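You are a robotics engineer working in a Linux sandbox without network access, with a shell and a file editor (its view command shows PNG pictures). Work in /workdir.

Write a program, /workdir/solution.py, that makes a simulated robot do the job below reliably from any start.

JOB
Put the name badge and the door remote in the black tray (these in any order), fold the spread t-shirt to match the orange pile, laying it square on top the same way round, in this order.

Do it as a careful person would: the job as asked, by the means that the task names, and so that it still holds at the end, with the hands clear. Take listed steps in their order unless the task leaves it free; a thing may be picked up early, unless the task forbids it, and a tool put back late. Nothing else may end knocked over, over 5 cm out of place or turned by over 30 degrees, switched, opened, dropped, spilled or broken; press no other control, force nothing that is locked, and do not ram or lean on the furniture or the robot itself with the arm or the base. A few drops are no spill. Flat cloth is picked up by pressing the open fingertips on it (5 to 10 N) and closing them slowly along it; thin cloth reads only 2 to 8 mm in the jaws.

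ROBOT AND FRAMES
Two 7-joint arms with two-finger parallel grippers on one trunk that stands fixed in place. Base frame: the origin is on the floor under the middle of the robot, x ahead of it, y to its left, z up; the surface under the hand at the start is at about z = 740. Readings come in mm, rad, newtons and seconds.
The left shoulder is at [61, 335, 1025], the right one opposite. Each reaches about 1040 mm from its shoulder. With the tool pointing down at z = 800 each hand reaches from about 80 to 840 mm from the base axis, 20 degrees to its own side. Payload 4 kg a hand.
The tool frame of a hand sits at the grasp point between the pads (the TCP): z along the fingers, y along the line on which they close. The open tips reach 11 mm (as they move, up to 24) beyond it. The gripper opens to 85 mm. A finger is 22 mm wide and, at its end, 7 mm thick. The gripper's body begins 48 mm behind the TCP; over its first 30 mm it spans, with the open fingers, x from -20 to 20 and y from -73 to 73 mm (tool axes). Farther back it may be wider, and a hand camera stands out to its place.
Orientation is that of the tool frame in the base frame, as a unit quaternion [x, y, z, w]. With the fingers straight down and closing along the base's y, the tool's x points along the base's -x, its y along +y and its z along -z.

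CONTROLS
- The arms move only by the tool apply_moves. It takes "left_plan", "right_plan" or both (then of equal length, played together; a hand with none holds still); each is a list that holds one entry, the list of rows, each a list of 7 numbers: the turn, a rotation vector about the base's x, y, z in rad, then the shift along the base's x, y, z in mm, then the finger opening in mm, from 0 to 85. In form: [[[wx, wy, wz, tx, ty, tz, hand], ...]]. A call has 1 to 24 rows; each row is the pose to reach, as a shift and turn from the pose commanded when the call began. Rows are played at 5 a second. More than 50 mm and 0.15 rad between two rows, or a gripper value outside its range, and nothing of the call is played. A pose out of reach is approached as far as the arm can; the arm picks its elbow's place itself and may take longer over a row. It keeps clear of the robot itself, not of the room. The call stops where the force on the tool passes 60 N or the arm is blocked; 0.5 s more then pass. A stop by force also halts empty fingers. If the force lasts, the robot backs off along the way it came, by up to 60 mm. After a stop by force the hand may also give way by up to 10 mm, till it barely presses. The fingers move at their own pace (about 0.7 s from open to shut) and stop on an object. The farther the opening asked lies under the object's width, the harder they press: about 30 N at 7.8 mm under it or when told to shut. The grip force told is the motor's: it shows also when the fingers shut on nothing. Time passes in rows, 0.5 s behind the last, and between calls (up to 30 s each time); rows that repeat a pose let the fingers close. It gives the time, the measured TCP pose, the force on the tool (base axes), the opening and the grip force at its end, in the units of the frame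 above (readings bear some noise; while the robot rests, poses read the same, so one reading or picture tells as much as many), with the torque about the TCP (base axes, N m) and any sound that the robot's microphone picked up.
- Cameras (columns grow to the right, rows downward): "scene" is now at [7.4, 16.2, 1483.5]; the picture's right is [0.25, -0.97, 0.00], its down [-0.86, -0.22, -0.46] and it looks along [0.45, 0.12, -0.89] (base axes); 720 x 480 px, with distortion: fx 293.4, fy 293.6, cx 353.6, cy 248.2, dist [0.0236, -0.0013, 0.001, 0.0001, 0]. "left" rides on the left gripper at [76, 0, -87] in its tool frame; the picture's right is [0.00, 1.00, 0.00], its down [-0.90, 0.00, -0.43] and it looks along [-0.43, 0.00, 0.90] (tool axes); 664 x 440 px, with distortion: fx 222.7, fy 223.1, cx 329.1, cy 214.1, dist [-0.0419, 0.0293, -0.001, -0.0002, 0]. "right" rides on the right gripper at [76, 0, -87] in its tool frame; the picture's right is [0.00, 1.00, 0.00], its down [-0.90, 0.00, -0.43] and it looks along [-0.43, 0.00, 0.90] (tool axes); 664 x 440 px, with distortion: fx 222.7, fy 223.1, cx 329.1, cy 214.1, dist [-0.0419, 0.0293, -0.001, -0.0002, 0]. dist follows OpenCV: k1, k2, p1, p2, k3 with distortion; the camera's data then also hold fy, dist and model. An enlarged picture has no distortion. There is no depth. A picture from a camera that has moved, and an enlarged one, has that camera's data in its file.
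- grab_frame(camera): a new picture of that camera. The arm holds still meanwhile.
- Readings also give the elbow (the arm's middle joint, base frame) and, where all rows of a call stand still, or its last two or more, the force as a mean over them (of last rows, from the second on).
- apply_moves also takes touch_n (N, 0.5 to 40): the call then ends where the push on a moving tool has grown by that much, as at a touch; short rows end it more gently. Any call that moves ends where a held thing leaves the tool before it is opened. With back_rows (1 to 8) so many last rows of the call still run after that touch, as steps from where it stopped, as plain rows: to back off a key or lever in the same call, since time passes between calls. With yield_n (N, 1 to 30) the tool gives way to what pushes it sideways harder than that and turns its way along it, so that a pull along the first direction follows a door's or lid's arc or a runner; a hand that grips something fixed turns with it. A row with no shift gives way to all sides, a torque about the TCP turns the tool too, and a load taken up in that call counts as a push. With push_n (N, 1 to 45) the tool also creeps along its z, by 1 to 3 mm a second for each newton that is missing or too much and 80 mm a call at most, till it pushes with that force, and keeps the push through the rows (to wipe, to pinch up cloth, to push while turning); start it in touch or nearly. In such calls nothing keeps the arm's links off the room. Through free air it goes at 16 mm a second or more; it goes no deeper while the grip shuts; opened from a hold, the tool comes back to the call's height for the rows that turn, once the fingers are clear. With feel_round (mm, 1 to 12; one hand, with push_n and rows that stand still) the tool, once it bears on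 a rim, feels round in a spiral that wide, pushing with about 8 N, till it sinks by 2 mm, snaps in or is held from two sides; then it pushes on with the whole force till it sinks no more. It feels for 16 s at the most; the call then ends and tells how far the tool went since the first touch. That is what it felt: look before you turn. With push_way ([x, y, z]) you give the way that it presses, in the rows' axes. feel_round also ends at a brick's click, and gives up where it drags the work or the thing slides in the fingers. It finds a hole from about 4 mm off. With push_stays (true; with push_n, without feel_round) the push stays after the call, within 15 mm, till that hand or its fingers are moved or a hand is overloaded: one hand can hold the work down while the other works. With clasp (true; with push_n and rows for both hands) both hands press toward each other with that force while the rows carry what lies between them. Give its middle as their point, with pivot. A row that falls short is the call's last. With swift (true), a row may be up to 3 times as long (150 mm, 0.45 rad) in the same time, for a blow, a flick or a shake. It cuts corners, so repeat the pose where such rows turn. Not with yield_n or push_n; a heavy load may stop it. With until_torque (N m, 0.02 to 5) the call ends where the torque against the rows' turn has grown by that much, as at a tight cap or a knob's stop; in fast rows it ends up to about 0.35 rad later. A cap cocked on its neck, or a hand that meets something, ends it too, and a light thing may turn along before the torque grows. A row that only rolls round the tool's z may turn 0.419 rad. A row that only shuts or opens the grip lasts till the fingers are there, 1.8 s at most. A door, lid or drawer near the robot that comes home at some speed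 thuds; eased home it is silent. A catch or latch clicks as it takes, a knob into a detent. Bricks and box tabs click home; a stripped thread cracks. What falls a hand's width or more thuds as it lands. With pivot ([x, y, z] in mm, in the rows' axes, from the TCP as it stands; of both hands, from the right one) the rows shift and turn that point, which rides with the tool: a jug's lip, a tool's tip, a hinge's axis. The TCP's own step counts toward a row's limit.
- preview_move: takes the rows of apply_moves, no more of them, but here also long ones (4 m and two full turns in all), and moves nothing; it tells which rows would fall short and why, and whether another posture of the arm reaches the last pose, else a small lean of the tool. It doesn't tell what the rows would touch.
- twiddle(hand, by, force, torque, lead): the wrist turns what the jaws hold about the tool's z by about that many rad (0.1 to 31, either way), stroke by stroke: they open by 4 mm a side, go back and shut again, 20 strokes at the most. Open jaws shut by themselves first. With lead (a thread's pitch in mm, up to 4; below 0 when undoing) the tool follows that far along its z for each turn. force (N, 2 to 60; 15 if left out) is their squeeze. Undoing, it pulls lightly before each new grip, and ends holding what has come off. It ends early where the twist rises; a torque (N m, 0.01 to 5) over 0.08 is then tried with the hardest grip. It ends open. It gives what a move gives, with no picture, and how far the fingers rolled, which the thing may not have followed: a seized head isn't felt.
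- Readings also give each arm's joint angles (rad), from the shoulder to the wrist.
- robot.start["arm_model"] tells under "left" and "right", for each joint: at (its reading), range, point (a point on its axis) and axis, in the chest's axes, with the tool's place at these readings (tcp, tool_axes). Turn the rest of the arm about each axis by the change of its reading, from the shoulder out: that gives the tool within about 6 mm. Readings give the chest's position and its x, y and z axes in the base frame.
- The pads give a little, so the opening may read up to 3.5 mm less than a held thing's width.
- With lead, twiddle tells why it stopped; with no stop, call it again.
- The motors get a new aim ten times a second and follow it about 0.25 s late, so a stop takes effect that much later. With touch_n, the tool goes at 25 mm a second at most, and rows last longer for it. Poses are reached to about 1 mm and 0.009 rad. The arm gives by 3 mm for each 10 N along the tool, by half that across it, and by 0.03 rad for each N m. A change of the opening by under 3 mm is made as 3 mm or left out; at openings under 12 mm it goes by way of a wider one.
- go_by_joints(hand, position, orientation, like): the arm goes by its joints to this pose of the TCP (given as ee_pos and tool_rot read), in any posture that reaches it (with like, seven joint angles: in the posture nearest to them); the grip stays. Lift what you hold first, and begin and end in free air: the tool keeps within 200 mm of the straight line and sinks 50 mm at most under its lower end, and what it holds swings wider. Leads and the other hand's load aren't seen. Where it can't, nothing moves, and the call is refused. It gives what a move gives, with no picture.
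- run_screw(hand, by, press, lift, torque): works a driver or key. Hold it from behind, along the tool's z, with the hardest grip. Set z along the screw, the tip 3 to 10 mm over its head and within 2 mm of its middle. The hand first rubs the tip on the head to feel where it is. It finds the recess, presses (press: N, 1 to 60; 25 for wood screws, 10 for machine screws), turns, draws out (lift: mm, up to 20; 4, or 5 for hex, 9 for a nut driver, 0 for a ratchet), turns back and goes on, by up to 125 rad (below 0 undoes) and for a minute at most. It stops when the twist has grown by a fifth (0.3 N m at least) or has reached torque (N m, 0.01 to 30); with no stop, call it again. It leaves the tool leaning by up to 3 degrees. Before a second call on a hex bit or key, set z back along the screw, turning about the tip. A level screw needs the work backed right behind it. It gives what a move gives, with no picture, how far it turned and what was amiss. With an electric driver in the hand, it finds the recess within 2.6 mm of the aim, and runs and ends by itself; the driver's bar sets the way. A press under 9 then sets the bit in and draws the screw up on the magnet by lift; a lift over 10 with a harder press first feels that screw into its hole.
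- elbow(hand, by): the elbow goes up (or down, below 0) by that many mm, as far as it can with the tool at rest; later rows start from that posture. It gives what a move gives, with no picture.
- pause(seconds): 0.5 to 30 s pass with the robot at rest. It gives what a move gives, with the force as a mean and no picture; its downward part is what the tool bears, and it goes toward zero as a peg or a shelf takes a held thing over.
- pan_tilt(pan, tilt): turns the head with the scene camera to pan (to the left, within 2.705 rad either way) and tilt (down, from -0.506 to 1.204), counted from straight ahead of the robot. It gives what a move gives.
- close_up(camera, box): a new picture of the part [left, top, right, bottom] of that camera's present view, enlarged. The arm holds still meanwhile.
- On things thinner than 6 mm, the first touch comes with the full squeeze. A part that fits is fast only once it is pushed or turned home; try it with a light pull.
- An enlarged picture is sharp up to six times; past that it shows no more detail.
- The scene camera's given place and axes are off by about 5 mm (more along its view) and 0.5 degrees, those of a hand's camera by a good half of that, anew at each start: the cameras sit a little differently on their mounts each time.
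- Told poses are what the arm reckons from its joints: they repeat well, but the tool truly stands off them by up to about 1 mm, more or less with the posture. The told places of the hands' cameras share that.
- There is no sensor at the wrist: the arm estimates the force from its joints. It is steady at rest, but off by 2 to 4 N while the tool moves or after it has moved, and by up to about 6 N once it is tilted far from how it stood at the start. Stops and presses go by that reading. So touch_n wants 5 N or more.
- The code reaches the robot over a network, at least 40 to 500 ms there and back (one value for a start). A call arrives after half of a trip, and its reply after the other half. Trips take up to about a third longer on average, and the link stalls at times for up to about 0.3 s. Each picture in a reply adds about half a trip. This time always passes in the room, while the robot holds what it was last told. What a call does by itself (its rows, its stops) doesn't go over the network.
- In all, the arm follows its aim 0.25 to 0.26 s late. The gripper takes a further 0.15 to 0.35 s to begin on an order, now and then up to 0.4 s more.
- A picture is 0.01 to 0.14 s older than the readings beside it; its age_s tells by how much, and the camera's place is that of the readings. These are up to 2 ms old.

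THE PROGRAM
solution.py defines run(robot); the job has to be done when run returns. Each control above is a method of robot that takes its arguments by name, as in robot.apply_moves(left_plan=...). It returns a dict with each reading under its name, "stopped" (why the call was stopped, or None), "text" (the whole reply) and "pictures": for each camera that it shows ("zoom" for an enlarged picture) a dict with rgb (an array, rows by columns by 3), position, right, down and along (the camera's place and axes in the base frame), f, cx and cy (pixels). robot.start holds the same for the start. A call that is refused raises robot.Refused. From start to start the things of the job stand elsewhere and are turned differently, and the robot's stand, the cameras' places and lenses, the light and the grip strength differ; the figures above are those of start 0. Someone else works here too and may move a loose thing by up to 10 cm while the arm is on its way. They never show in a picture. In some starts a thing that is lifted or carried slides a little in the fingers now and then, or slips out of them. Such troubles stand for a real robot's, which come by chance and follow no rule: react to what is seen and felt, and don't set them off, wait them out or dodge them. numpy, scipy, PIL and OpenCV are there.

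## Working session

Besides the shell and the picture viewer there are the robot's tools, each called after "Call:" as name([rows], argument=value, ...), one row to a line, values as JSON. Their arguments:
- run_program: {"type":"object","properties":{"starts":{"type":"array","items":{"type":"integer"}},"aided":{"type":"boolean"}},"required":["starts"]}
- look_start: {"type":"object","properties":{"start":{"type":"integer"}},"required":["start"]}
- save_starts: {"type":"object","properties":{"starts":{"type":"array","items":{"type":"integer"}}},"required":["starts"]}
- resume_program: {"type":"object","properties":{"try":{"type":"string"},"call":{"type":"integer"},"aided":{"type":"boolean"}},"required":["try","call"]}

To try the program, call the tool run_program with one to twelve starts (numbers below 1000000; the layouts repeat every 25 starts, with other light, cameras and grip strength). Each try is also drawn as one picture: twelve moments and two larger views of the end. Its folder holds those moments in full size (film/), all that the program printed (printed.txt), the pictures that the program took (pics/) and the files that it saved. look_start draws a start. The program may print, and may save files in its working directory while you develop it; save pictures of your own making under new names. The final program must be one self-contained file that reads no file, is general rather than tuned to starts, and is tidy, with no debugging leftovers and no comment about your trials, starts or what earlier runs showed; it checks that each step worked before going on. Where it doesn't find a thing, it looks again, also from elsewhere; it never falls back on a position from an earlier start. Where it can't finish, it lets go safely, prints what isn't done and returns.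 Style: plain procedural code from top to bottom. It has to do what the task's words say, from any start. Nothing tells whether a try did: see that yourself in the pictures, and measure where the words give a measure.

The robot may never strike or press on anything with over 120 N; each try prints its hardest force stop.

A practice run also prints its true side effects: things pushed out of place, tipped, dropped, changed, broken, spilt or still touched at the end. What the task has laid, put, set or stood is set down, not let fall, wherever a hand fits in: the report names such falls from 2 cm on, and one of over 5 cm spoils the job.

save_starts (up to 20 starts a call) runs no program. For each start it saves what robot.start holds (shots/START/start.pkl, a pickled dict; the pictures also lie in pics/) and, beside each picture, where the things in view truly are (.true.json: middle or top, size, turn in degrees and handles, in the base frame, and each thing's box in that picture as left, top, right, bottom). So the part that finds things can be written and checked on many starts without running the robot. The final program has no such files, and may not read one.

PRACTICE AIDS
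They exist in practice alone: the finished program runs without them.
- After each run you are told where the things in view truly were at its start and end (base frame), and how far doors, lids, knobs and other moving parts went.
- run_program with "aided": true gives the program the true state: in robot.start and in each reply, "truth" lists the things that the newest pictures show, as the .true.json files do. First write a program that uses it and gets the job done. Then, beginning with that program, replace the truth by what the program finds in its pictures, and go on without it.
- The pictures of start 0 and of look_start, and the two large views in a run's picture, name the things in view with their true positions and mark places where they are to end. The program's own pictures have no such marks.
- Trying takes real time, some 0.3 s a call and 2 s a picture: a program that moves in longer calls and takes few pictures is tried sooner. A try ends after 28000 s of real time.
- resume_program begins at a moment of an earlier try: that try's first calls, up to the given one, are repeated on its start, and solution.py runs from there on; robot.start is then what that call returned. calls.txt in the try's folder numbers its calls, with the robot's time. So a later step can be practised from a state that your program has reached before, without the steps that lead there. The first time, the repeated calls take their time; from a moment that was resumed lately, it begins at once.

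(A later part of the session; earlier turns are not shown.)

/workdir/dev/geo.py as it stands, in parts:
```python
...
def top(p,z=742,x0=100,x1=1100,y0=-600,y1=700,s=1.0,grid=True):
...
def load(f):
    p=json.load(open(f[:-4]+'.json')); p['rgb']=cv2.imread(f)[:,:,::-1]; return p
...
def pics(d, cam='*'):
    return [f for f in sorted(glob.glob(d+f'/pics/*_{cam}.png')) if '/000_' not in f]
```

```bash
cd /workdir; cat dev/main.py; cmp dev/main.py solution.py; cat dev/fin3.py; ls runs/023
```

```text
"""Put the name badge and the door remote in the tray, then fold the t-shirt onto the pile.

The shirt is folded in two goes, each time pinched with both hands on the line that becomes
a crease. First it is lifted by the waist and laid down with its lower half underneath. Then
it is lifted by one side and laid on the pile to and fro, which folds both sides under.

Lengths are in mm and angles in degrees, in the base frame. A heading is a direction on the
table. A pose is (place of the shut fingertips, rotation of the tool, opening). A box is a
dict with middle, heading, length and width.
"""
from itertools import product

import cv2
import numpy as np
from scipy.spatial.transform import Rotation

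TABLE = 740.0
HANDS = ("left", "right")
SHOULDER = {"left": np.array([61.0, 335.0, 1025.0]), "right": np.array([61.0, -335.0, 1025.0])}
# Joint angles that keep the elbows off the wall on the robot's right.
ELBOW_UP = {"left": [0.40, 0.17, 0.06, 1.62, 0.06, 1.15, -0.36],
            "right": [0.14, 0.12, 0.07, 1.68, 0.01, 1.13, -0.08]}
RIGHT_ELBOW_IN = [0.38, 0.46, 0.47, 1.64, -0.29, 0.78, 0.19]
TIP = 23.0  # from the TCP to the shut fingertips
HAND = 333.0  # from the fingertips to the wrist
REACH = 722.0  # from the shoulder to the wrist
OPEN = 85.0
FINGER_WIDTH, FINGER_THICKNESS = 22.0, 7.0

BADGE, REMOTE, TRAY = (60.0, 30.0, 13.0), (62.0, 34.0, 16.0), (160.0, 120.0, 28.0)  # length, width, height
BADGE_CLIP = (44.0, 18.0)
TRAY_WALL, TRAY_FLOOR = 5.0, 4.0
GRIP_HEIGHT = 5.0  # of the fingertips over what a thing rests on
TWO_LAYERS, FOUR_LAYERS = 2.0, 5.6  # the least that so much pinched cloth reads in the jaws

MAP_CORNER, MAP_SIZE = np.array([170, -530]), (860, 1260)  # the table, drawn at 1 mm a pixel
SEARCH_SPOTS = [(720, -300), (740, -380), (620, -200), (820, -250), (420, -300), (700, 0), (420, 0)]
SURVEY_LINES = {"left": (200, 60, 340), "right": (-190, -300, -90)}

readings = {}
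openings = {}
camera_offsets = {}


class Failure(Exception):
    """The job cannot go on."""


# ---------------------------------------------------------------- geometry

def towards(heading):
    return np.array([np.cos(np.radians(heading)), np.sin(np.radians(heading))])


def heading_of(vector):
    return float(np.degrees(np.arctan2(vector[1], vector[0])))


def fold_angle(angle, lowest, period=180.0):
    return (angle - lowest) % period + lowest


def point_of(box, ahead, left):
    """The point so far ahead and to the left of a box's middle."""
    return box["middle"] + ahead * towards(box["heading"]) + left * towards(box["heading"] + 90)


def seen_from(box, points):
    """How far points lie ahead and to the left of a box's middle."""
    offsets = np.asarray(points) - box["middle"]
    return offsets @ towards(box["heading"]), offsets @ towards(box["heading"] + 90)


def outline_of(box, margin=0.0):
    """Points all round a box, at a margin outside it."""
    steps = np.linspace(-0.5, 0.5, 17)
    shares = np.array([(a, b) for a in steps for b in steps if 0.5 in (abs(a), abs(b))])
    return point_of(box, shares[:, :1] * (box["length"] + 2 * margin), shares[:, 1:] * (box["width"] + 2 * margin))


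def outside(box, points):
    """How far each point lies outside a box; below 0 inside it."""
    ahead, left = seen_from(box, points)
    return np.maximum(abs(ahead) - box["length"] / 2, abs(left) - box["width"] / 2)


def attitude(heading, sideways=0.0, back=0.0):
    """Fingers down, closing across the heading, with the camera ahead and the wrist leaning
    to the left (sideways) and against the heading (back)."""
    lean = Rotation.from_euler("ZXY", [heading, -sideways, -back], degrees=True)
    return lean * Rotation.from_quat([1, 0, 0, 0])


def lean_to_reach(hand, place, z, heading):
    """The least lean of the wrist to its shoulder that reaches a place: (sideways, back)."""
    away = place - SHOULDER[hand][:2]
    for lean in np.arange(0.0, 45.0):
        out = np.linalg.norm(away) - HAND * np.sin(np.radians(lean))
        up = z + HAND * np.cos(np.radians(lean)) - SHOULDER[hand][2]
        if np.hypot(out, up) < REACH:
            ahead, left = towards(heading_of(away) - heading)
            return -lean * left, lean * ahead
    raise Failure("a place is out of reach")


# ---------------------------------------------------------------- moving

def pose_of(hand):
    turn = Rotation.from_quat(readings[hand + "_tool_rot"])
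    return np.array(readings[hand + "_ee_pos"]) + turn.apply([0, 0, TIP]), turn, openings[hand]


def tcp_of(pose):
    return pose[0] - pose[1].apply([0, 0, TIP])


def raised(pose, by):
    return pose[0] + [0, 0, by], pose[1], pose[2]


def opened(pose, opening):
    return pose[0], pose[1], opening


def holds_cloth(thickness):
    return all(readings[hand + "_width"] > thickness for hand in HANDS)


def distance_to(row):
    return sum(np.linalg.norm(place - pose_of(hand)[0]) + abs(opening - readings[hand + "_width"])
               for hand, (place, _, opening) in row.items())


def play(robot, rows, **options):
    """Play rows, each a pose for one or both hands. Gives the reason of a stop, or None.
    If cloth is reported lost while both hands still have some, the rows go on from there."""
    while rows:
        part = rows[:24]
        plans = {}
        for hand in part[0]:
            now = pose_of(hand)
            plans[hand + "_plan"] = [[[*(row[hand][1] * now[1].inv()).as_rotvec().tolist(),
                                       *(tcp_of(row[hand]) - tcp_of(now)).tolist(),
                                       float(row[hand][2])] for row in part]]
            openings[hand] = part[-1][hand][2]
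        readings.update(robot.apply_moves(**plans, **options))
        stop = readings["stopped"]
        if not stop:
            rows = rows[24:]
        elif "left the tool" in stop and len(plans) == 2 and holds_cloth(TWO_LAYERS / 2):
            rows = rows[max(np.argmin([distance_to(row) for row in part]), 1):]
        else:
            return stop
    return None


def try_move(robot, *goals, step=45.0, **options):
    """Go through goals in straight lines, both hands in step. Gives the reason of a stop."""
    rows, last = [], {hand: pose_of(hand) for hand in goals[0]}
    for goal in goals:
        shifts = {hand: goal[hand][0] - last[hand][0] for hand in goal}
        turns = {hand: (goal[hand][1] * last[hand][1].inv()).as_rotvec() for hand in goal}
        count = 1 + int(max(max(np.linalg.norm(shifts[hand]) / step,
                                np.linalg.norm(turns[hand]) / 0.12) for hand in goal))
        for share in np.arange(1, count + 1) / count:
            rows.append({hand: (last[hand][0] + share * shifts[hand],
                                Rotation.from_rotvec(share * turns[hand]) * last[hand][1],
                                goal[hand][2]) for hand in goal})
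        last = goal
    return play(robot, rows, **options)


def move(robot, *goals, step=45.0):
    stop = try_move(robot, *goals, step=step)
    if stop:
        raise Failure(f"a move was stopped: {stop}")
    for hand, pose in goals[-1].items():
        if np.linalg.norm(pose_of(hand)[0] - pose[0]) > 20:
            raise Failure(f"the {hand} hand fell short of its goal")


def set_fingers(robot, hands, opening):
    play(robot, [{hand: opened(pose_of(hand), opening) for hand in hands}] * 2)


def rise(robot, hands, by):
    move(robot, {hand: raised(pose_of(hand), by) for hand in hands})


def lookout(spot, height):
    """The pose in which a hand's camera has a spot of the table in clear view from a height."""
    back = float(np.interp(spot[0], [380, 850], [4, 24]))
    turn = attitude(0, 0, back)
    camera = np.array([spot[0] - height * np.tan(np.radians(back - 7.5)), spot[1], TABLE + height])
    return camera + turn.apply([-76, 0, 87 + TIP]), turn, OPEN


def take_posture(robot, hand, pose, joints):
    """Go to a pose in free air with the arm as near to these joint angles as may be."""
    readings.update(robot.go_by_joints(hand=hand, position=tcp_of(pose).tolist(),
                                       orientation=pose[1].as_quat().tolist(), like=joints))
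    if readings["stopped"]:
        raise Failure(f"a move was stopped: {readings['stopped']}")


def park(robot):
    """Take both hands high over their own sides of the table."""
    for hand, y in zip(HANDS, (200, -300)):
        take_posture(robot, hand, lookout((570, y), 430), ELBOW_UP[hand])


def photograph(robot, hand):
    picture = robot.grab_frame(camera=hand)["pictures"][hand]
    return dict(picture, position=picture["position"] + camera_offsets[hand] * np.asarray(picture["along"]))


def look(robot, hand, spot, height):
    move(robot, {hand: lookout(spot, height)})
    return photograph(robot, hand)


# ---------------------------------------------------------------- seeing

def top_view(picture, z):
    """A hand camera's picture drawn on the level z of the map, and where it shows that level."""
    x, y = np.meshgrid(MAP_CORNER[0] + np.arange(MAP_SIZE[0]), MAP_CORNER[1] + np.arange(MAP_SIZE[1]))
    rays = np.dstack([x, y, np.full(x.shape, z)]) - picture["position"]
    depth = np.maximum(rays @ picture["along"], 1.0)
    a = np.clip(rays @ picture["right"] / depth, -2, 2)
    b = np.clip(rays @ picture["down"] / depth, -2, 2)
    k1, k2, p1, p2, k3 = picture.get("dist", np.zeros(5))
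    r = a * a + b * b
    bulge = 1 + r * (k1 + r * (k2 + r * k3))
    column = picture["cx"] + picture["f"] * (a * bulge + 2 * p1 * a * b + p2 * (r + 2 * a * a))
    row = picture["cy"] + picture.get("fy", picture["f"]) * (b * bulge + p1 * (r + 2 * b * b) + 2 * p2 * a * b)
    rgb = cv2.GaussianBlur(np.asarray(picture["rgb"], np.float32), (0, 0), 0.7)
    clear_of_fingers = (b < 0.12) | ((abs(a) < 0.27) & (b < 0.5))
    seen = clear_of_fingers & (r < 3) & (row > 1) & (column > 1) & (column < rgb.shape[1] - 2)
    view = cv2.remap(rgb, column.astype(np.float32), row.astype(np.float32), cv2.INTER_LINEAR)
    return view + 1.0, seen


def joined_view(pictures, z):
    """Top views joined, each place taken from the camera that stood most nearly over it."""
    rows, columns = np.indices(MAP_SIZE[::-1])
    joined = np.ones((*rows.shape, 3), np.float32)
    nearest = np.full(rows.shape, np.inf)
    for picture in pictures:
        view, seen = top_view(picture, z)
        x, y = np.asarray(picture["position"])[:2] - MAP_CORNER
        distance = np.hypot(columns - x, rows - y)
        better = seen & (distance < nearest)
        joined[better], nearest[better] = view[better], distance[better]
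    return joined, np.isfinite(nearest)


def morph(image, operation, size):
    disc = cv2.getStructuringElement(cv2.MORPH_ELLIPSE, (size, size))
    return cv2.morphologyEx(image.astype(np.uint8), operation, disc)


def patches(mask, seen, least_width):
    """The outlines of a mask's patches that are wholly in view, each with the box round it."""
    mask = morph(mask & seen, cv2.MORPH_OPEN, least_width)
    well_seen = morph(np.pad(seen[1:-1, 1:-1], 1), cv2.MORPH_ERODE, 5)
    found = []
    for contour in cv2.findContours(mask, cv2.RETR_EXTERNAL, cv2.CHAIN_APPROX_NONE)[0]:
        middle, (length, width), heading = cv2.minAreaRect(contour)
        if width > length:
            length, width, heading = width, length, heading + 90
        if width > 0 and well_seen[contour[:, 0, 1], contour[:, 0, 0]].mean() > 0.99:
            found.append({"middle": MAP_CORNER + middle, "heading": heading, "length": length + 1,
                          "width": width + 1, "outline": MAP_CORNER + contour[:, 0].astype(float),
                          "fill": cv2.contourArea(cv2.convexHull(contour)) / (length * width)})
    return found


def sized(boxes, lengths, widths, fill):
    return [box for box in boxes if lengths[0] < box["length"] < lengths[1]
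            and widths[0] < box["width"] < widths[1] and box["fill"] > fill]


def values_at(image, points):
    columns, rows = np.clip(np.round(points - MAP_CORNER).astype(int), 0, np.subtract(MAP_SIZE, 1)).T
    return image[rows, columns].astype(float)


def mean_over(image, box):
    return values_at(image, [point_of(box, a * box["length"], b * box["width"])
                             for a in np.linspace(-0.4, 0.4, 21) for b in (-0.3, -0.15, 0, 0.15, 0.3)]).mean()


def is_orange(view):
    return view[..., 1] < 0.71 * view[..., 0]


def is_blue(view):
    return (view[..., 0] < 0.58 * view[..., 2]) & (view[..., 1] < 0.78 * view[..., 2])


def see_remote(picture):
    (low, seen), (high, _) = top_view(picture, TABLE + 5), top_view(picture, TABLE + REMOTE[2])
    boxes = sized(patches(is_blue(low) & is_blue(high), seen, 5), (42, 80), (12, 48), 0.7)
    return max(boxes, key=lambda box: box["length"] * box["width"], default=None)


def badge_face(view, seen):
    """A small white plate with lettering. The dark stripe along one long edge is part of it."""
    lettered = np.minimum(view.min(axis=2), 255)
    white = morph(lettered, cv2.MORPH_CLOSE, 7).astype(np.float32)
    ground = morph(lettered, cv2.MORPH_OPEN, 41).astype(np.float32)
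    brightest = morph(white, cv2.MORPH_DILATE, 25).astype(np.float32)
    table = np.median(lettered[seen & ~is_orange(view)])
    masks = [white > ground + np.maximum(share * (brightest - ground), 0.2 * ground + 5) for share in (0.6, 0.45)]
    boxes = [box for mask in masks for box in sized(patches(mask, seen, 9), (50, 76), (14, 39), 0.75)
             if mean_over(white, box) > max(1.016 * mean_over(lettered, box), table)]
    if not boxes:
        return None
    badge = max(boxes, key=lambda box: mean_over(white - ground, box))
    beside = {side: mean_over(view.mean(axis=2), dict(
        badge, middle=point_of(badge, 0, side * (badge["width"] / 2 + 4)), width=3)) for side in (1, -1)}
    dark = max(min(beside.values()) + 20, 0.35 * mean_over(white, badge))
    dark_sides = [side for side in beside if beside[side] < dark]
    stripe = max(BADGE[1] - badge["width"], 0)
    return dict(badge, middle=point_of(badge, 0, stripe * sum(dark_sides) / 2),
                width=badge["width"] + stripe * len(dark_sides))


def badge_back(view, seen):
    """The dark clip in the middle of a badge that lies face down."""
    brightness = np.minimum(view.max(axis=2), 255)
    ground = morph(brightness, cv2.MORPH_CLOSE, 27)
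    boxes = [box for box in sized(patches(brightness < 0.75 * ground, seen, 9), (41, 55), (15, 24), 0.88)
             if np.quantile(values_at(brightness, outline_of(box, 2)), 0.1) > 1.25 * mean_over(brightness, box)]
    clip = max(boxes, key=lambda box: box["fill"], default=None)
    return clip and dict(clip, length=BADGE[0], width=BADGE[1])


def see_badge(picture):
    view, seen = top_view(picture, TABLE + BADGE[2])
    return badge_face(view, seen) or badge_back(view, seen)


def see_tray(picture):
    """The dark patch that is most like the tray, with the tray's outline fitted to its edge."""
    (low, seen), (high, _) = top_view(picture, TABLE + 2), top_view(picture, TABLE + TRAY[2])
< truncated lines 348-478 >
...ict(grip, z=TABLE + GRIP_HEIGHT, cost=cost - 3 * room))
        elif shift == 0 and slack == 26:
            on_rim = outside(tray, thing["middle"]) < 5
            grips.append(dict(grip, z=TABLE + TRAY[2] + 2, cost=cost + (-12 if on_rim else 12)))
    return sorted(grips, key=lambda grip: grip["cost"])


def pick_up(robot, see, sizes, thing, grip):
    """Look at a thing again from close by, take it and lift it just over the tray's walls.
    Gives the pose in which it was taken, or None if it has moved or the grip has failed."""
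    heading = fold_angle(thing["heading"] + grip["turn"], -75)
    move(robot, {"right": hand_at(thing["middle"] - 35 * towards(heading), TABLE + 80, heading, OPEN)})
    close = see(photograph(robot, "right"))
    if close is None or np.linalg.norm(close["middle"] - thing["middle"]) > 18:
        return None
    heading = fold_angle(close["heading"] + grip["turn"], heading - 90)
    grasp = hand_at(close["middle"] + grip["shift"], grip["z"], heading, grip["opening"])
    move(robot, {"right": raised(grasp, TABLE + 55 - grip["z"])})
    if try_move(robot, {"right": grasp}, touch_n=8):
        rise(robot, ["right"], 7)
    set_fingers(robot, ["right"], 0)
    grasp = pose_of("right")
    if any(-3.5 < readings["right_width"] - size < 1.5 for size in sizes):
        if carry(robot, raised(grasp, max(TABLE + TRAY[2] + 18 - grasp[0][2], 32))):
            return grasp
    release(robot, grip["opening"])
    return None


def carry(robot, goal):
    """Move what the right hand holds. Tells whether it is still in the fingers at the goal."""
    return not try_move(robot, {"right": goal}, step=25) and readings["right_width"] > 8


def release(robot, opening):
    """Open the right hand and take it up, clear of what it held."""
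    set_fingers(robot, ["right"], opening)
    rise(robot, ["right"], TABLE + 110 - pose_of("right")[0][2])


def draw_out(robot, thing):
    """Lay the shut fingertips on a thing that is hemmed in and draw it left, to the open table."""
    on_top = hand_at(thing["middle"], TABLE + 6, fold_angle(thing["heading"] + 90, -75), 0)
    move(robot, {"right": raised(on_top, 60)})
    if try_move(robot, {"right": on_top}, touch_n=6):
        place, turn, opening = pose_of("right")
        try_move(robot, {"right": (place + [0, 45, 0], turn, opening)}, step=8, push_n=6, push_way=[0, 0, -1])
    rise(robot, ["right"], 40)
    release(robot, OPEN)


def free_place(tray, thing, heading, opening, others):
    """A place in the tray with room for a thing and the fingers. The far half is filled first,
    so that nothing has to be carried over what lies there."""
    def merit(place):
        points = np.vstack([outline_of(dict(thing, middle=place, heading=tray["heading"] + 90)),
                            finger_sweep(place, heading, opening, opening)])
        room = min([10.0, -outside(tray, points).max() - TRAY_WALL] + [outside(box, points).min() for box in others])
        return room - 0.02 * np.linalg.norm(place - tray["middle"] - [0, -24])

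    return max((point_of(tray, ahead, left) for ahead in range(-45, 46, 3) for left in range(-15, 16, 5)), key=merit)


def set_down(robot, pose):
    """Lower what the right hand holds till it rests. Gives the height of the fingertips then."""
    try_move(robot, {"right": raised(pose, -4)}, touch_n=8)
    return pose_of("right")[0][2]


def put_in_tray(robot, tray, thing, grip, grasp, others):
    """Set the held thing down across the tray. If something is in the way, take it back."""
    lifted = pose_of("right")
    opening = min(readings["right_width"] + 11, OPEN)
    heading = fold_angle(tray["heading"] + 90 + grip["turn"], -60)
    rest = hand_at(free_place(tray, thing, heading, opening, others), TABLE + TRAY_FLOOR + GRIP_HEIGHT, heading, 0)
    above = raised(rest, lifted[0][2] - rest[0][2])
    if carry(robot, above) and set_down(robot, rest) > max(rest[0][2] + 19, grasp[0][2] + 8):
        if carry(robot, above) and carry(robot, lifted):
            set_down(robot, grasp)
    release(robot, opening)


def lies_in(tray, thing, tolerance):
    return outside(tray, thing["outline"]).max() < tolerance


def fill_tray(robot):
    """Look, and take what is not in the tray there, till both things have been seen in it.
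    This also makes good a thing that was moved or that slipped out of the fingers."""
    kinds = {"name badge": (see_badge, BADGE + BADGE_CLIP), "door remote": (see_remote, REMOTE)}
    tried_at = {name: [] for name in kinds}
    things = {}
    while True:
        take_posture(robot, "right", lookout(SEARCH_SPOTS[0], 330), RIGHT_ELBOW_IN)
        tray, picture = find(robot, "tray", see_tray)
        in_view = {name: see(picture) for name, (see, _) in kinds.items()}
        things.update({name: thing for name, thing in in_view.items() if thing})
        left_out = [name for name in kinds
                    if name not in things or not lies_in(tray, things[name], 2 if len(tried_at[name]) < 5 else 7)]
        if not left_out:
            return
        name = min(left_out, key=lambda name: (in_view[name] is None, len(tried_at[name])))
        if len(tried_at[name]) == 12:
            raise Failure(f"the {name} could not be put in the tray")
        see, sizes = kinds[name]
        thing = things[name] = in_view[name] or find(robot, name, see)[0]
        others = [things[other] for other in things if other != name]
        misses = sum(np.linalg.norm(place - thing["middle"]) < 8 for place in tried_at[name])
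        tried_at[name].append(thing["middle"])
        if misses % 3 == 2 and outside(tray, thing["middle"]) > 12:
            draw_out(robot, thing)
        elif not lies_in(tray, thing, 2):
            grips = grips_of(thing, tray, others)
            grip = grips[misses % len(grips)]
            grasp = pick_up(robot, see, sizes, thing, grip)
            if grasp:
                put_in_tray(robot, tray, thing, grip, grasp, others)


# ---------------------------------------------------------------- the shirt

def pair(middle, z, heading, span, left_lean=(0, 0), right_lean=(0, 0), opening=0.0):
    """Poses of both hands on a level line, the left one ahead."""
    half = span / 2 * towards(heading)
    return {"left": (np.array([*(middle + half), z]), attitude(heading, *left_lean), opening),
            "right": (np.array([*(middle - half), z]), attitude(heading, *right_lean), opening)}


def press(robot, force, widths):
    """Keep both hands pressed on the cloth while the fingers go through these openings."""
    poses = {hand: pose_of(hand) for hand in HANDS}
    stop = play(robot, [{hand: opened(poses[hand], width) for hand in HANDS} for width in widths],
                push_n=force, push_way=[0, 0, -1])
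    if stop:
        raise Failure(f"pressing on the cloth was stopped: {stop}")


def pinch(robot, poses, thickness):
    """Pinch the cloth with both hands. If one of them has less than this thickness, spread the
    cloth again and let go. Tells whether both hold it."""
    move(robot, {hand: raised(poses[hand], 100) for hand in HANDS}, poses)
    opening = openings["left"]
    closing = np.linspace(opening, 13, round((opening - 13) / 5) + 1)
    press(robot, 7, [opening] * 4)
    press(robot, 7, [*closing[1:], 0, 0])
    if holds_cloth(thickness):
        return True
    press(robot, 5, closing[::-1])
    rise(robot, HANDS, 120)
    return False


def carry_cloth(robot, thickness, step, *goals):
    move(robot, *goals, step=step)
    if not holds_cloth(0.7 * thickness):
        raise Failure("the shirt slipped out of the fingers")


def find_shirt(robot):
    park(robot)
    shirt = survey(robot, "left", "shirt", see_shirt)
    if abs(shirt["heading"] - 90) > 35:
        raise Failure("the shirt lies so that the hands cannot get round it")
    return shirt


def find_pile(robot):
    park(robot)
    pile = survey(robot, "right", "pile", see_pile)
    if abs(pile["heading"]) > 35:
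        raise Failure("the pile lies so that the hands cannot get round it")
    return pile


def gauge_cameras(robot, shirt):
    """Measure how far each hand's camera sits off along its view: the spread shirt, which lies
    flat on the table, seems that much too high in two pictures."""
    flat = dict(shirt, length=0.85 * shirt["length"], width=0.9 * shirt["width"])
    for hand in HANDS:
        pictures = [look(robot, hand, (x, SURVEY_LINES[hand][0]), 430) for x in (570, 760)]
        camera_offsets[hand] += level_of(pictures, flat, TABLE - 11, TABLE + 17) - (TABLE + 3)


def halve_shirt(robot, pile):
    """Lift the shirt by the waist till it hangs, then lay it down toward where the hem was."""
    for attempt in range(3):
        shirt = find_shirt(robot)
        lower_half = shirt["length"] - pile["length"] - 6
        span = shirt["width"] - 52 - 20 * attempt

        def hands(ahead, left, z, left_back=35, right_sideways=0, opening=0.0):
            middle = point_of(shirt, lower_half - shirt["length"] / 2 + ahead, left)
            return pair(middle, z, shirt["heading"] - 90, span, (0, left_back), (right_sideways, 0), opening)

        if pinch(robot, hands(0, 0, TABLE + 10, 25, opening=45 + 10 * attempt), TWO_LAYERS):
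            break
    else:
        raise Failure("the shirt could not be pinched at the waist")
    hanging = TABLE + lower_half + 19
    carry_cloth(robot, TWO_LAYERS, 25, hands(15, 2, TABLE + 60, 25), hands(129, 24, hanging, right_sideways=-30))
    move(robot, hands(89, 25, hanging - 12, right_sideways=-30), hands(71 - lower_half, 34, TABLE + 25),
         hands(51 - lower_half, 34, TABLE + 12), step=22)
    set_fingers(robot, HANDS, 40)
    rise(robot, HANDS, 150)


def lay_on_pile(robot, pile):
    """Lift the halved shirt by the line of one side fold. Its far side, hanging down, is drawn
    across the pile and stays there; the middle is then laid back over it, and the near side
    ends up underneath."""
    for attempt in range(3):
        shirt = find_shirt(robot)
        if abs(shirt["length"] - pile["length"]) > 60:
            raise Failure("the shirt did not fold in half")
        fold_line = pile["width"] / 2 + 2 - 4 * attempt
        waist, shoulder = 20 - shirt["length"] / 2 + 8 * attempt, shirt["length"] / 2 - 74 - 8 * attempt
        along, span = (waist + shoulder) / 2, shoulder - waist

        def over_shirt(left, z, *leans, opening=0.0):
            return pair(point_of(shirt, along, left), z, shirt["heading"], span, *leans, opening=opening)

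        if pinch(robot, over_shirt(fold_line, TABLE + 16, opening=min(75 + 10 * attempt, OPEN)), FOUR_LAYERS):
            break
    else:
        raise Failure("the shirt could not be pinched at its side")

    def over_pile(left, height, *leans, ahead=0, opening=0.0):
        return pair(point_of(pile, along + 2 + ahead, left), pile["top"] + height, pile["heading"], span,
                    *leans, opening=opening)

    half = pile["width"] / 2
    hanging = TABLE + fold_line + shirt["width"] / 2 + 92
    height = hanging - pile["top"]
    midway = (point_of(shirt, along, -10) + point_of(pile, along + 30, half + 96)) / 2
    carry_cloth(robot, FOUR_LAYERS, 25, over_shirt(fold_line - 10, TABLE + 60),
                over_shirt(fold_line - 90, TABLE + 210, (10, 0), (10, 5)))
    carry_cloth(robot, FOUR_LAYERS, 28, over_shirt(-10, hanging, (45, 0), (25, 5)))
    carry_cloth(robot, FOUR_LAYERS, 28,
                pair(midway, hanging, (shirt["heading"] + pile["heading"]) / 2, span, (45, 15), (12, 10)),
                over_pile(half + 96, height, (45, 20), (-5, 15), ahead=30))
    turning_height = fold_line + shirt["width"] / 2 - 35
    carry_cloth(robot, FOUR_LAYERS, 20, over_pile(half - 14, height - 10, (50, 20), (0, 8)),
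                over_pile(42 - half, turning_height, (50, 20), (20, -5)))
    move(robot, over_pile(42 - half, turning_height - 75, (50, 20), (26, -5)),
         over_pile(0, half + 8, (45, 15), (32, 0)), step=18)
    move(robot, over_pile(half - 34, 33, (40, 10), (35, 0)), step=18)
    set_fingers(robot, HANDS, 40)
    move(robot, over_pile(half + 36, 129, (40, 10), (35, 0), opening=40), step=40)


def check_fold(robot, pile):
    """The pile must have grown in height and kept its outline."""
    rise(robot, HANDS, 80)
    grown = find_pile(robot)
    if grown["top"] < pile["top"] + 4 or outside(pile, grown["outline"]).max() > 25:
        raise Failure("the shirt does not lie square on the pile")


def fold_shirt(robot):
    gauge_cameras(robot, find_shirt(robot))
    halve_shirt(robot, find_pile(robot))
    pile = find_pile(robot)
    lay_on_pile(robot, pile)
    check_fold(robot, pile)


# ---------------------------------------------------------------- the job

def let_go(robot):
    """Lower what the hands hold till it rests, open them and take them up."""
    holding = [hand for hand in HANDS if openings[hand] == 0]
    if holding:
        drop = min(pose_of(hand)[0][2] for hand in holding) - TABLE - 8
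        try_move(robot, {hand: raised(pose_of(hand), -drop) for hand in holding}, touch_n=8)
        set_fingers(robot, holding, 45)
    try_move(robot, {hand: raised(pose_of(hand), max(TABLE + 220 - pose_of(hand)[0][2], 0)) for hand in HANDS})


def run(robot):
    readings.update(robot.start)
    openings.update(dict.fromkeys(HANDS, OPEN))
    camera_offsets.update(dict.fromkeys(HANDS, 0.0))
    to_do = [("put the badge and the remote in the tray", fill_tray), ("fold the shirt onto the pile", fold_shirt)]
    try:
        park(robot)
        while to_do:
            to_do[0][1](robot)
            to_do.pop(0)
    except (Failure, robot.Refused) as trouble:
        print(f"Not done: {'; '.join(name for name, _ in to_do)} ({trouble}).")
        let_go(robot)
    else:
        print("The badge and the remote are in the tray, and the shirt is folded on the pile.")
import sys, glob, os; sys.path.insert(0,'/workdir/dev')
from geo import *
import main as M
# fin3.py run [first]: the pile at the end from the last survey pictures, with the true outline of the pile's top shirt
rows=[]
ds=sorted(glob.glob(f'/workdir/runs/{sys.argv[1]}_*'))
first=int(sys.argv[2]) if len(sys.argv)>2 else 0
for d in ds[first:first+12]:
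    fs=pics(d,'right')[-3:]
    b=top(load(fs[0]),792,180,640,-520,-130,1.0,False)
    b2=top(load(fs[1]),785,180,640,-520,-130,1.0,False)
    b[:170]=b2[:170]
    cs=np.array([[-186,-143],[186,-143],[186,143],[-186,143]])@np.array([[np.cos(.0175),np.sin(.0175)],[-np.sin(.0175),np.cos(.0175)]])+[406,-329]
    cv2.polylines(b,[np.array([[-130-y,640-x] for x,y in cs],'i4')],True,(0,255,0),1)
    cv2.putText(b,os.path.basename(d),(5,20),0,.6,(0,255,0),2)
    rows.append(b)
n=4 if len(rows)>6 else 3
while len(rows)%n: rows.append(rows[0]*0)
im=np.vstack([np.hstack(rows[i:i+n]) for i in range(0,len(rows),n)])
if n==3: im=cv2.resize(im,None,fx=1.3,fy=1.3,interpolation=cv2.INTER_CUBIC)
cv2.imwrite('/workdir/dev/v.png',im)ls: cannot access 'runs/023': No such file or directory
```

```bash
cd /workdir; sed -n 340,482p dev/main.py; ls runs | tail -20; cat dev/geo.py
```

```text
    view, seen = top_view(picture, TABLE + BADGE[2])
    return badge_face(view, seen) or badge_back(view, seen)


def see_tray(picture):
    """The dark patch that is most like the tray, with the tray's outline fitted to its edge."""
    (low, seen), (high, _) = top_view(picture, TABLE + 2), top_view(picture, TABLE + TRAY[2])
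    brightness = np.maximum(low.max(axis=2), high.max(axis=2))
    table = np.median(brightness[seen & ~is_orange(low)])
    boxes = [box for share in np.arange(0.3, 0.85, 0.05)
             for box in sized(patches(brightness < share * table, seen, 5), (135, 185), (100, 140), 0.85)]
    if not boxes:
        return None
    tray = min(boxes, key=lambda box: abs(box["length"] - TRAY[0]) + abs(box["width"] - TRAY[1]) - 200 * box["fill"])
    tray.update(length=TRAY[0], width=TRAY[1])
    shade = np.minimum(brightness, 1.7 * np.median(values_at(brightness, outline_of(tray, -10))))
    for step in (6, 4, 3, 2, 1, 1, 1):
        nearby = [dict(tray, middle=point_of(tray, ahead, left), heading=tray["heading"] + turn / 2)
                  for ahead, left, turn in product((0, -step, step), repeat=3)]
        tray = max(nearby, key=lambda box: np.mean(values_at(shade, outline_of(box, step + 1.5))
                                                   - values_at(shade, outline_of(box, -step - 1.5))))
    return tray


def see_shirt(pictures):
    """The largest orange patch as a box that starts at its longest straight edge (the hem or
    the waist fold) and is headed to the collar; its width is that of the body."""
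    view, seen = joined_view(pictures, TABLE + 4)
    boxes = sized(patches(is_orange(view), seen, 5), (440, 900), (280, 850), 0.55)
    if not boxes:
        return None
    patch = max(boxes, key=lambda box: box["length"] * box["width"])
    outline = patch["outline"]
    corners = cv2.approxPolyDP(outline.astype(np.float32), 10, True)[:, 0]
    start, end = max(zip(corners, np.roll(corners, 1, axis=0)), key=lambda ends: np.linalg.norm(ends[1] - ends[0]))
    edge = {"middle": (start + end) / 2, "heading": heading_of(end - start) + 90}
    if seen_from(edge, patch["middle"])[0] < 0:
        edge["heading"] += 180
    ahead, left = seen_from(edge, outline)
    on_edge = (abs(ahead) < 15) & (abs(left) < 0.45 * np.linalg.norm(end - start))
    slope, offset = np.polyfit(left[on_edge], ahead[on_edge], 1)
    edge = {"middle": point_of(edge, offset, 0), "heading": edge["heading"] - np.degrees(np.arctan(slope))}
    ahead, left = seen_from(edge, outline)
    low = (ahead > 15) & (ahead < 50)
    sides = np.median(left[low & (left > 0)]), np.median(left[low & (left < 0)])
    return {"middle": point_of(edge, ahead.max() / 2, np.mean(sides)), "length": ahead.max(),
            "heading": fold_angle(edge["heading"], -180, 360), "width": sides[0] - sides[1]}


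def pile_patch(pictures, z):
    view, seen = joined_view(pictures, z)
    boxes = sized(patches(is_orange(view), seen, 5), (280, 480), (200, 380), 0.8)
    return max(boxes, key=lambda box: box["fill"], default=None)


def level_of(pictures, box, lowest, highest):
    """The height at which two pictures agree best on what lies within a box."""
    corners = cv2.convexHull(np.round(outline_of(box) - MAP_CORNER).astype(np.int32))
    inner = cv2.fillConvexPoly(np.zeros(MAP_SIZE[::-1], np.uint8), corners, 1)

    def agreement(z):
        (first, first_seen), (second, second_seen) = [top_view(picture, z) for picture in pictures]
        shared = (inner & morph(first_seen & second_seen, cv2.MORPH_ERODE, 21)) > 0
        details = [(view[..., 0] - cv2.GaussianBlur(view[..., 0], (0, 0), 6))[shared] for view in (first, second)]
        return np.corrcoef(*details)[0, 1] if shared.sum() > 2000 else -1.0

    rough = max(np.arange(lowest, highest + 1, 7), key=agreement)
    return max(rough + np.arange(-4, 5), key=agreement)


def see_pile(pictures):
    """The pile as a box headed to its collar, with the height of its top."""
    pile = pile_patch(pictures, TABLE + 30)
    if pile is None:
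        return None
    top = level_of(pictures[:2], dict(pile, length=0.8 * pile["length"], width=0.7 * pile["width"]),
                   TABLE, TABLE + 126)
    pile = pile_patch(pictures, top - 5)
    if pile is None:
        return None
    ahead, left = seen_from(pile, pile["outline"])
    inset = pile["length"] / 2 - abs(ahead)
    across = abs(left) < 0.42 * pile["width"]
    collar_ahead = inset[across & (ahead > 0)].mean() > inset[across & (ahead < 0)].mean()
    heading = pile["heading"] + (0 if collar_ahead else 180)
    return dict(pile, heading=fold_angle(heading, -180, 360), top=top)


# ---------------------------------------------------------------- finding

def find(robot, name, see):
    """Look for a small thing with the right hand's camera, from one spot after another."""
    for spot in SEARCH_SPOTS:
        picture = look(robot, "right", spot, 330)
        box = see(picture)
        if box:
            return box, picture
    raise Failure(f"the {name} is nowhere to be seen")


def survey(robot, hand, name, see):
    """Look for a large thing in a row of pictures across the table, along one line after another."""
    for y in SURVEY_LINES[hand]:
        box = see([look(robot, hand, (x, y), 430) for x in (380, 570, 760)])
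        if box:
            return box
    raise Failure(f"the {name} is nowhere to be seen")


# ---------------------------------------------------------------- the badge and the remote

def hand_at(place, z, heading, opening):
    """The right hand over a place, as upright as its reach allows."""
    return np.array([*place, z]), attitude(heading, *lean_to_reach("right", place, z, heading)), opening


def finger_sweep(place, heading, span, opening):
    """Points that the fingers pass over as they close from an opening on a span."""
    hand = {"middle": place, "heading": heading}
    return np.array([point_of(hand, ahead * FINGER_WIDTH / 2, side * out) for ahead in (-1, 0, 1) for side in (-1, 1)
                     for out in np.linspace(span / 2 + 2, opening / 2 + FINGER_THICKNESS, 5)])


def grips_of(thing, tray, others):
    """Ways to take a thing, the best first. Each has a turn from the thing's heading, a shift
    along the fingers' width, an opening and the height of the fingertips. Where a wall of the
    tray is in the fingers' way they stay above it, which serves for a thing on the rim."""
    grips = []
    for (turn, span), slack, shift in product(((0, thing["width"]), (90, thing["length"])), (26, 14), (0, -10, 10)):
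        heading, opening = thing["heading"] + turn, min(span + slack, OPEN)
        points = finger_sweep(thing["middle"] + shift * towards(heading), heading, span, opening)
        from_walls = abs(outside(tray, points) + TRAY_WALL / 2).min() - TRAY_WALL / 2
        room = min([8.0, from_walls] + [outside(box, points).min() for box in others])
        slant = abs(lean_to_reach("right", thing["middle"], TABLE, heading)[0])
        cost = slant / 2 + turn / 15 + abs(shift) / 3 - slack / 4
        grip = {"turn": turn, "shift": shift * towards(heading), "opening": opening}
        if from_walls > 1:
            grips.append(dict(grip, z=TABLE + GRIP_HEIGHT, cost=cost - 3 * room))
        elif shift == 0 and slack == 26:
            on_rim = outside(tray, thing["middle"]) < 5
            grips.append(dict(grip, z=TABLE + TRAY[2] + 2, cost=cost + (-12 if on_rim else 12)))
    return sorted(grips, key=lambda grip: grip["cost"])

020_start1050
020_start16
020_start2051
020_start3052
020_start4053
020_start5054
021_start5054
022_start5054
023_start10259
023_start11310
023_start12361
023_start13412
023_start14463
023_start15514
023_start16565
023_start17617
023_start6055
023_start7106
023_start8157
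023_start9208
import pickle, numpy as np, cv2, json
def project(p, P):
    P=np.asarray(P,float); d=P-np.asarray(p['position'])
    z=d@np.asarray(p['along']); x=d@np.asarray(p['right'])/z; y=d@np.asarray(p['down'])/z
    k=p.get('dist')
    if k is not None:
        k1,k2,p1,p2,k3=k; r2=x*x+y*y; s=1+k1*r2+k2*r2*r2+k3*r2**3
        x,y=x*s+2*p1*x*y+p2*(r2+2*x*x), y*s+p1*(r2+2*y*y)+2*p2*x*y
    u=p['cx']+p['f']*x; v=p['cy']+p.get('fy',p['f'])*y
    return np.where(z>1,u,-1e4),np.where(z>1,v,-1e4)
def top(p,z=742,x0=100,x1=1100,y0=-600,y1=700,s=1.0,grid=True):
    X,Y=np.meshgrid(np.arange(x1,x0,-s),np.arange(y1,y0,-s),indexing='ij')
    u,v=project(p,np.stack([X,Y,np.full_like(X,z)],-1))
    im=cv2.remap(np.ascontiguousarray(p['rgb'][:,:,::-1]),u.astype('f4'),v.astype('f4'),cv2.INTER_CUBIC)
    if grid:
        for x in range(int(x0//100*100+100),x1,100):
            r=int((x1-x)/s); im[r,::3]=(255,255,0); cv2.putText(im,str(x),(2,r-2),0,.45,(0,255,255),1)
        for y in range(int(y0//100*100+100),y1,100):
            c=int((y1-y)/s); im[::3,c]=(255,255,0); cv2.putText(im,str(y),(c+2,12),0,.45,(0,255,255),1)
    return im
def load(f):
    p=json.load(open(f[:-4]+'.json')); p['rgb']=cv2.imread(f)[:,:,::-1]; return p
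import glob
def pics(d, cam='*'):
    return [f for f in sorted(glob.glob(d+f'/pics/*_{cam}.png')) if '/000_' not in f]
```

```bash
cd /workdir; python3 dev/fin3.py 023; ls runs/023*17617*/ runs/023*17617*/pics; tail -25 runs/023*17617*/calls.txt
```

```text
runs/023_start17617/:
calls.txt
film
film.png
pics
printed.txt
solution.py

runs/023_start17617/pics:
000_left.json
000_left.png
000_right.json
000_right.png
000_scene.json
000_scene.png
007_right.json
007_right.png
010_right.json
010_right.png
024_right.json
024_right.png
027_right.json
027_right.png
041_right.json
041_right.png
046_left.json
046_left.png
048_left.json
048_left.png
051_left.json
051_left.png
053_left.json
053_left.png
055_left.json
055_left.png
058_right.json
058_right.png
060_right.json
060_right.png
065_right.json
065_right.png
068_right.json
068_right.png
070_right.json
070_right.png
075_left.json
075_left.png
078_left.json
078_left.png
080_left.json
080_left.png
096_right.json
096_right.png
098_right.json
098_right.png
100_right.json
100_right.png
105_left.json
105_left.png
107_left.json
107_left.png
109_left.json
109_left.png
129_right.json
129_right.png
132_right.json
132_right.png
134_right.json
134_right.png
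136_right.json
136_right.png
138_right.json
138_right.png
140_right.json
140_right.png
143_right.json
143_right.png
145_right.json
145_right.png
147_right.json
147_right.png
96 208.1 s apply_moves
97 209.8 s apply_moves
98 211.2 s apply_moves
99 212.5 s apply_moves
100 215.4 s go_by_joints
101 219.9 s go_by_joints
102 221.6 s apply_moves
103 221.8 s grab_frame
104 224.2 s apply_moves
105 224.4 s grab_frame
106 226.0 s apply_moves
107 226.2 s grab_frame
108 229.6 s apply_moves
109 229.8 s grab_frame
110 231.4 s apply_moves
111 231.6 s grab_frame
112 233.4 s apply_moves
113 233.6 s grab_frame
114 236.6 s apply_moves
115 236.8 s grab_frame
116 238.6 s apply_moves
117 238.8 s grab_frame
118 241.2 s apply_moves
119 241.5 s grab_frame
120 243.7 s apply_moves
```

```bash
cd /workdir; cat > dev/fin3.py <<'EOF'
import sys, glob, os; sys.path.insert(0,'/workdir/dev')
from geo import *
# fin3.py run [first]: the pile at the end from the last survey pictures, with the true outline of the pile's top shirt
rows=[]
ds=sorted(glob.glob(f'/workdir/runs/{sys.argv[1]}_*'))
first=int(sys.argv[2]) if len(sys.argv)>2 else 0
count=int(sys.argv[3]) if len(sys.argv)>3 else 12
for d in ds[first:first+count]:
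    lastleft=os.path.basename(pics(d,'left')[-1])
    fs=[f for f in pics(d,'right') if os.path.basename(f)>lastleft][:3]
    b=top(load(fs[0]),792,180,640,-520,-130,1.0,False)
    b2=top(load(fs[1]),785,180,640,-520,-130,1.0,False)
    b[:170]=b2[:170]
    cs=np.array([[-186,-143],[186,-143],[186,143],[-186,143]])@np.array([[np.cos(.0175),np.sin(.0175)],[-np.sin(.0175),np.cos(.0175)]])+[406,-329]
    cv2.polylines(b,[np.array([[-130-y,640-x] for x,y in cs],'i4')],True,(0,255,0),1)
    cv2.putText(b,os.path.basename(d),(5,20),0,.6,(0,255,0),2)
    rows.append(b)
n=4 if len(rows)>6 else 3
while len(rows)%n: rows.append(rows[0]*0)
im=np.vstack([np.hstack(rows[i:i+n]) for i in range(0,len(rows),n)])
if n==3: im=cv2.resize(im,None,fx=1.3,fy=1.3,interpolation=cv2.INTER_CUBIC)
cv2.imwrite('/workdir/dev/v.png',im)
EOF
python3 dev/fin3.py 023
```

```text
(no output)
```

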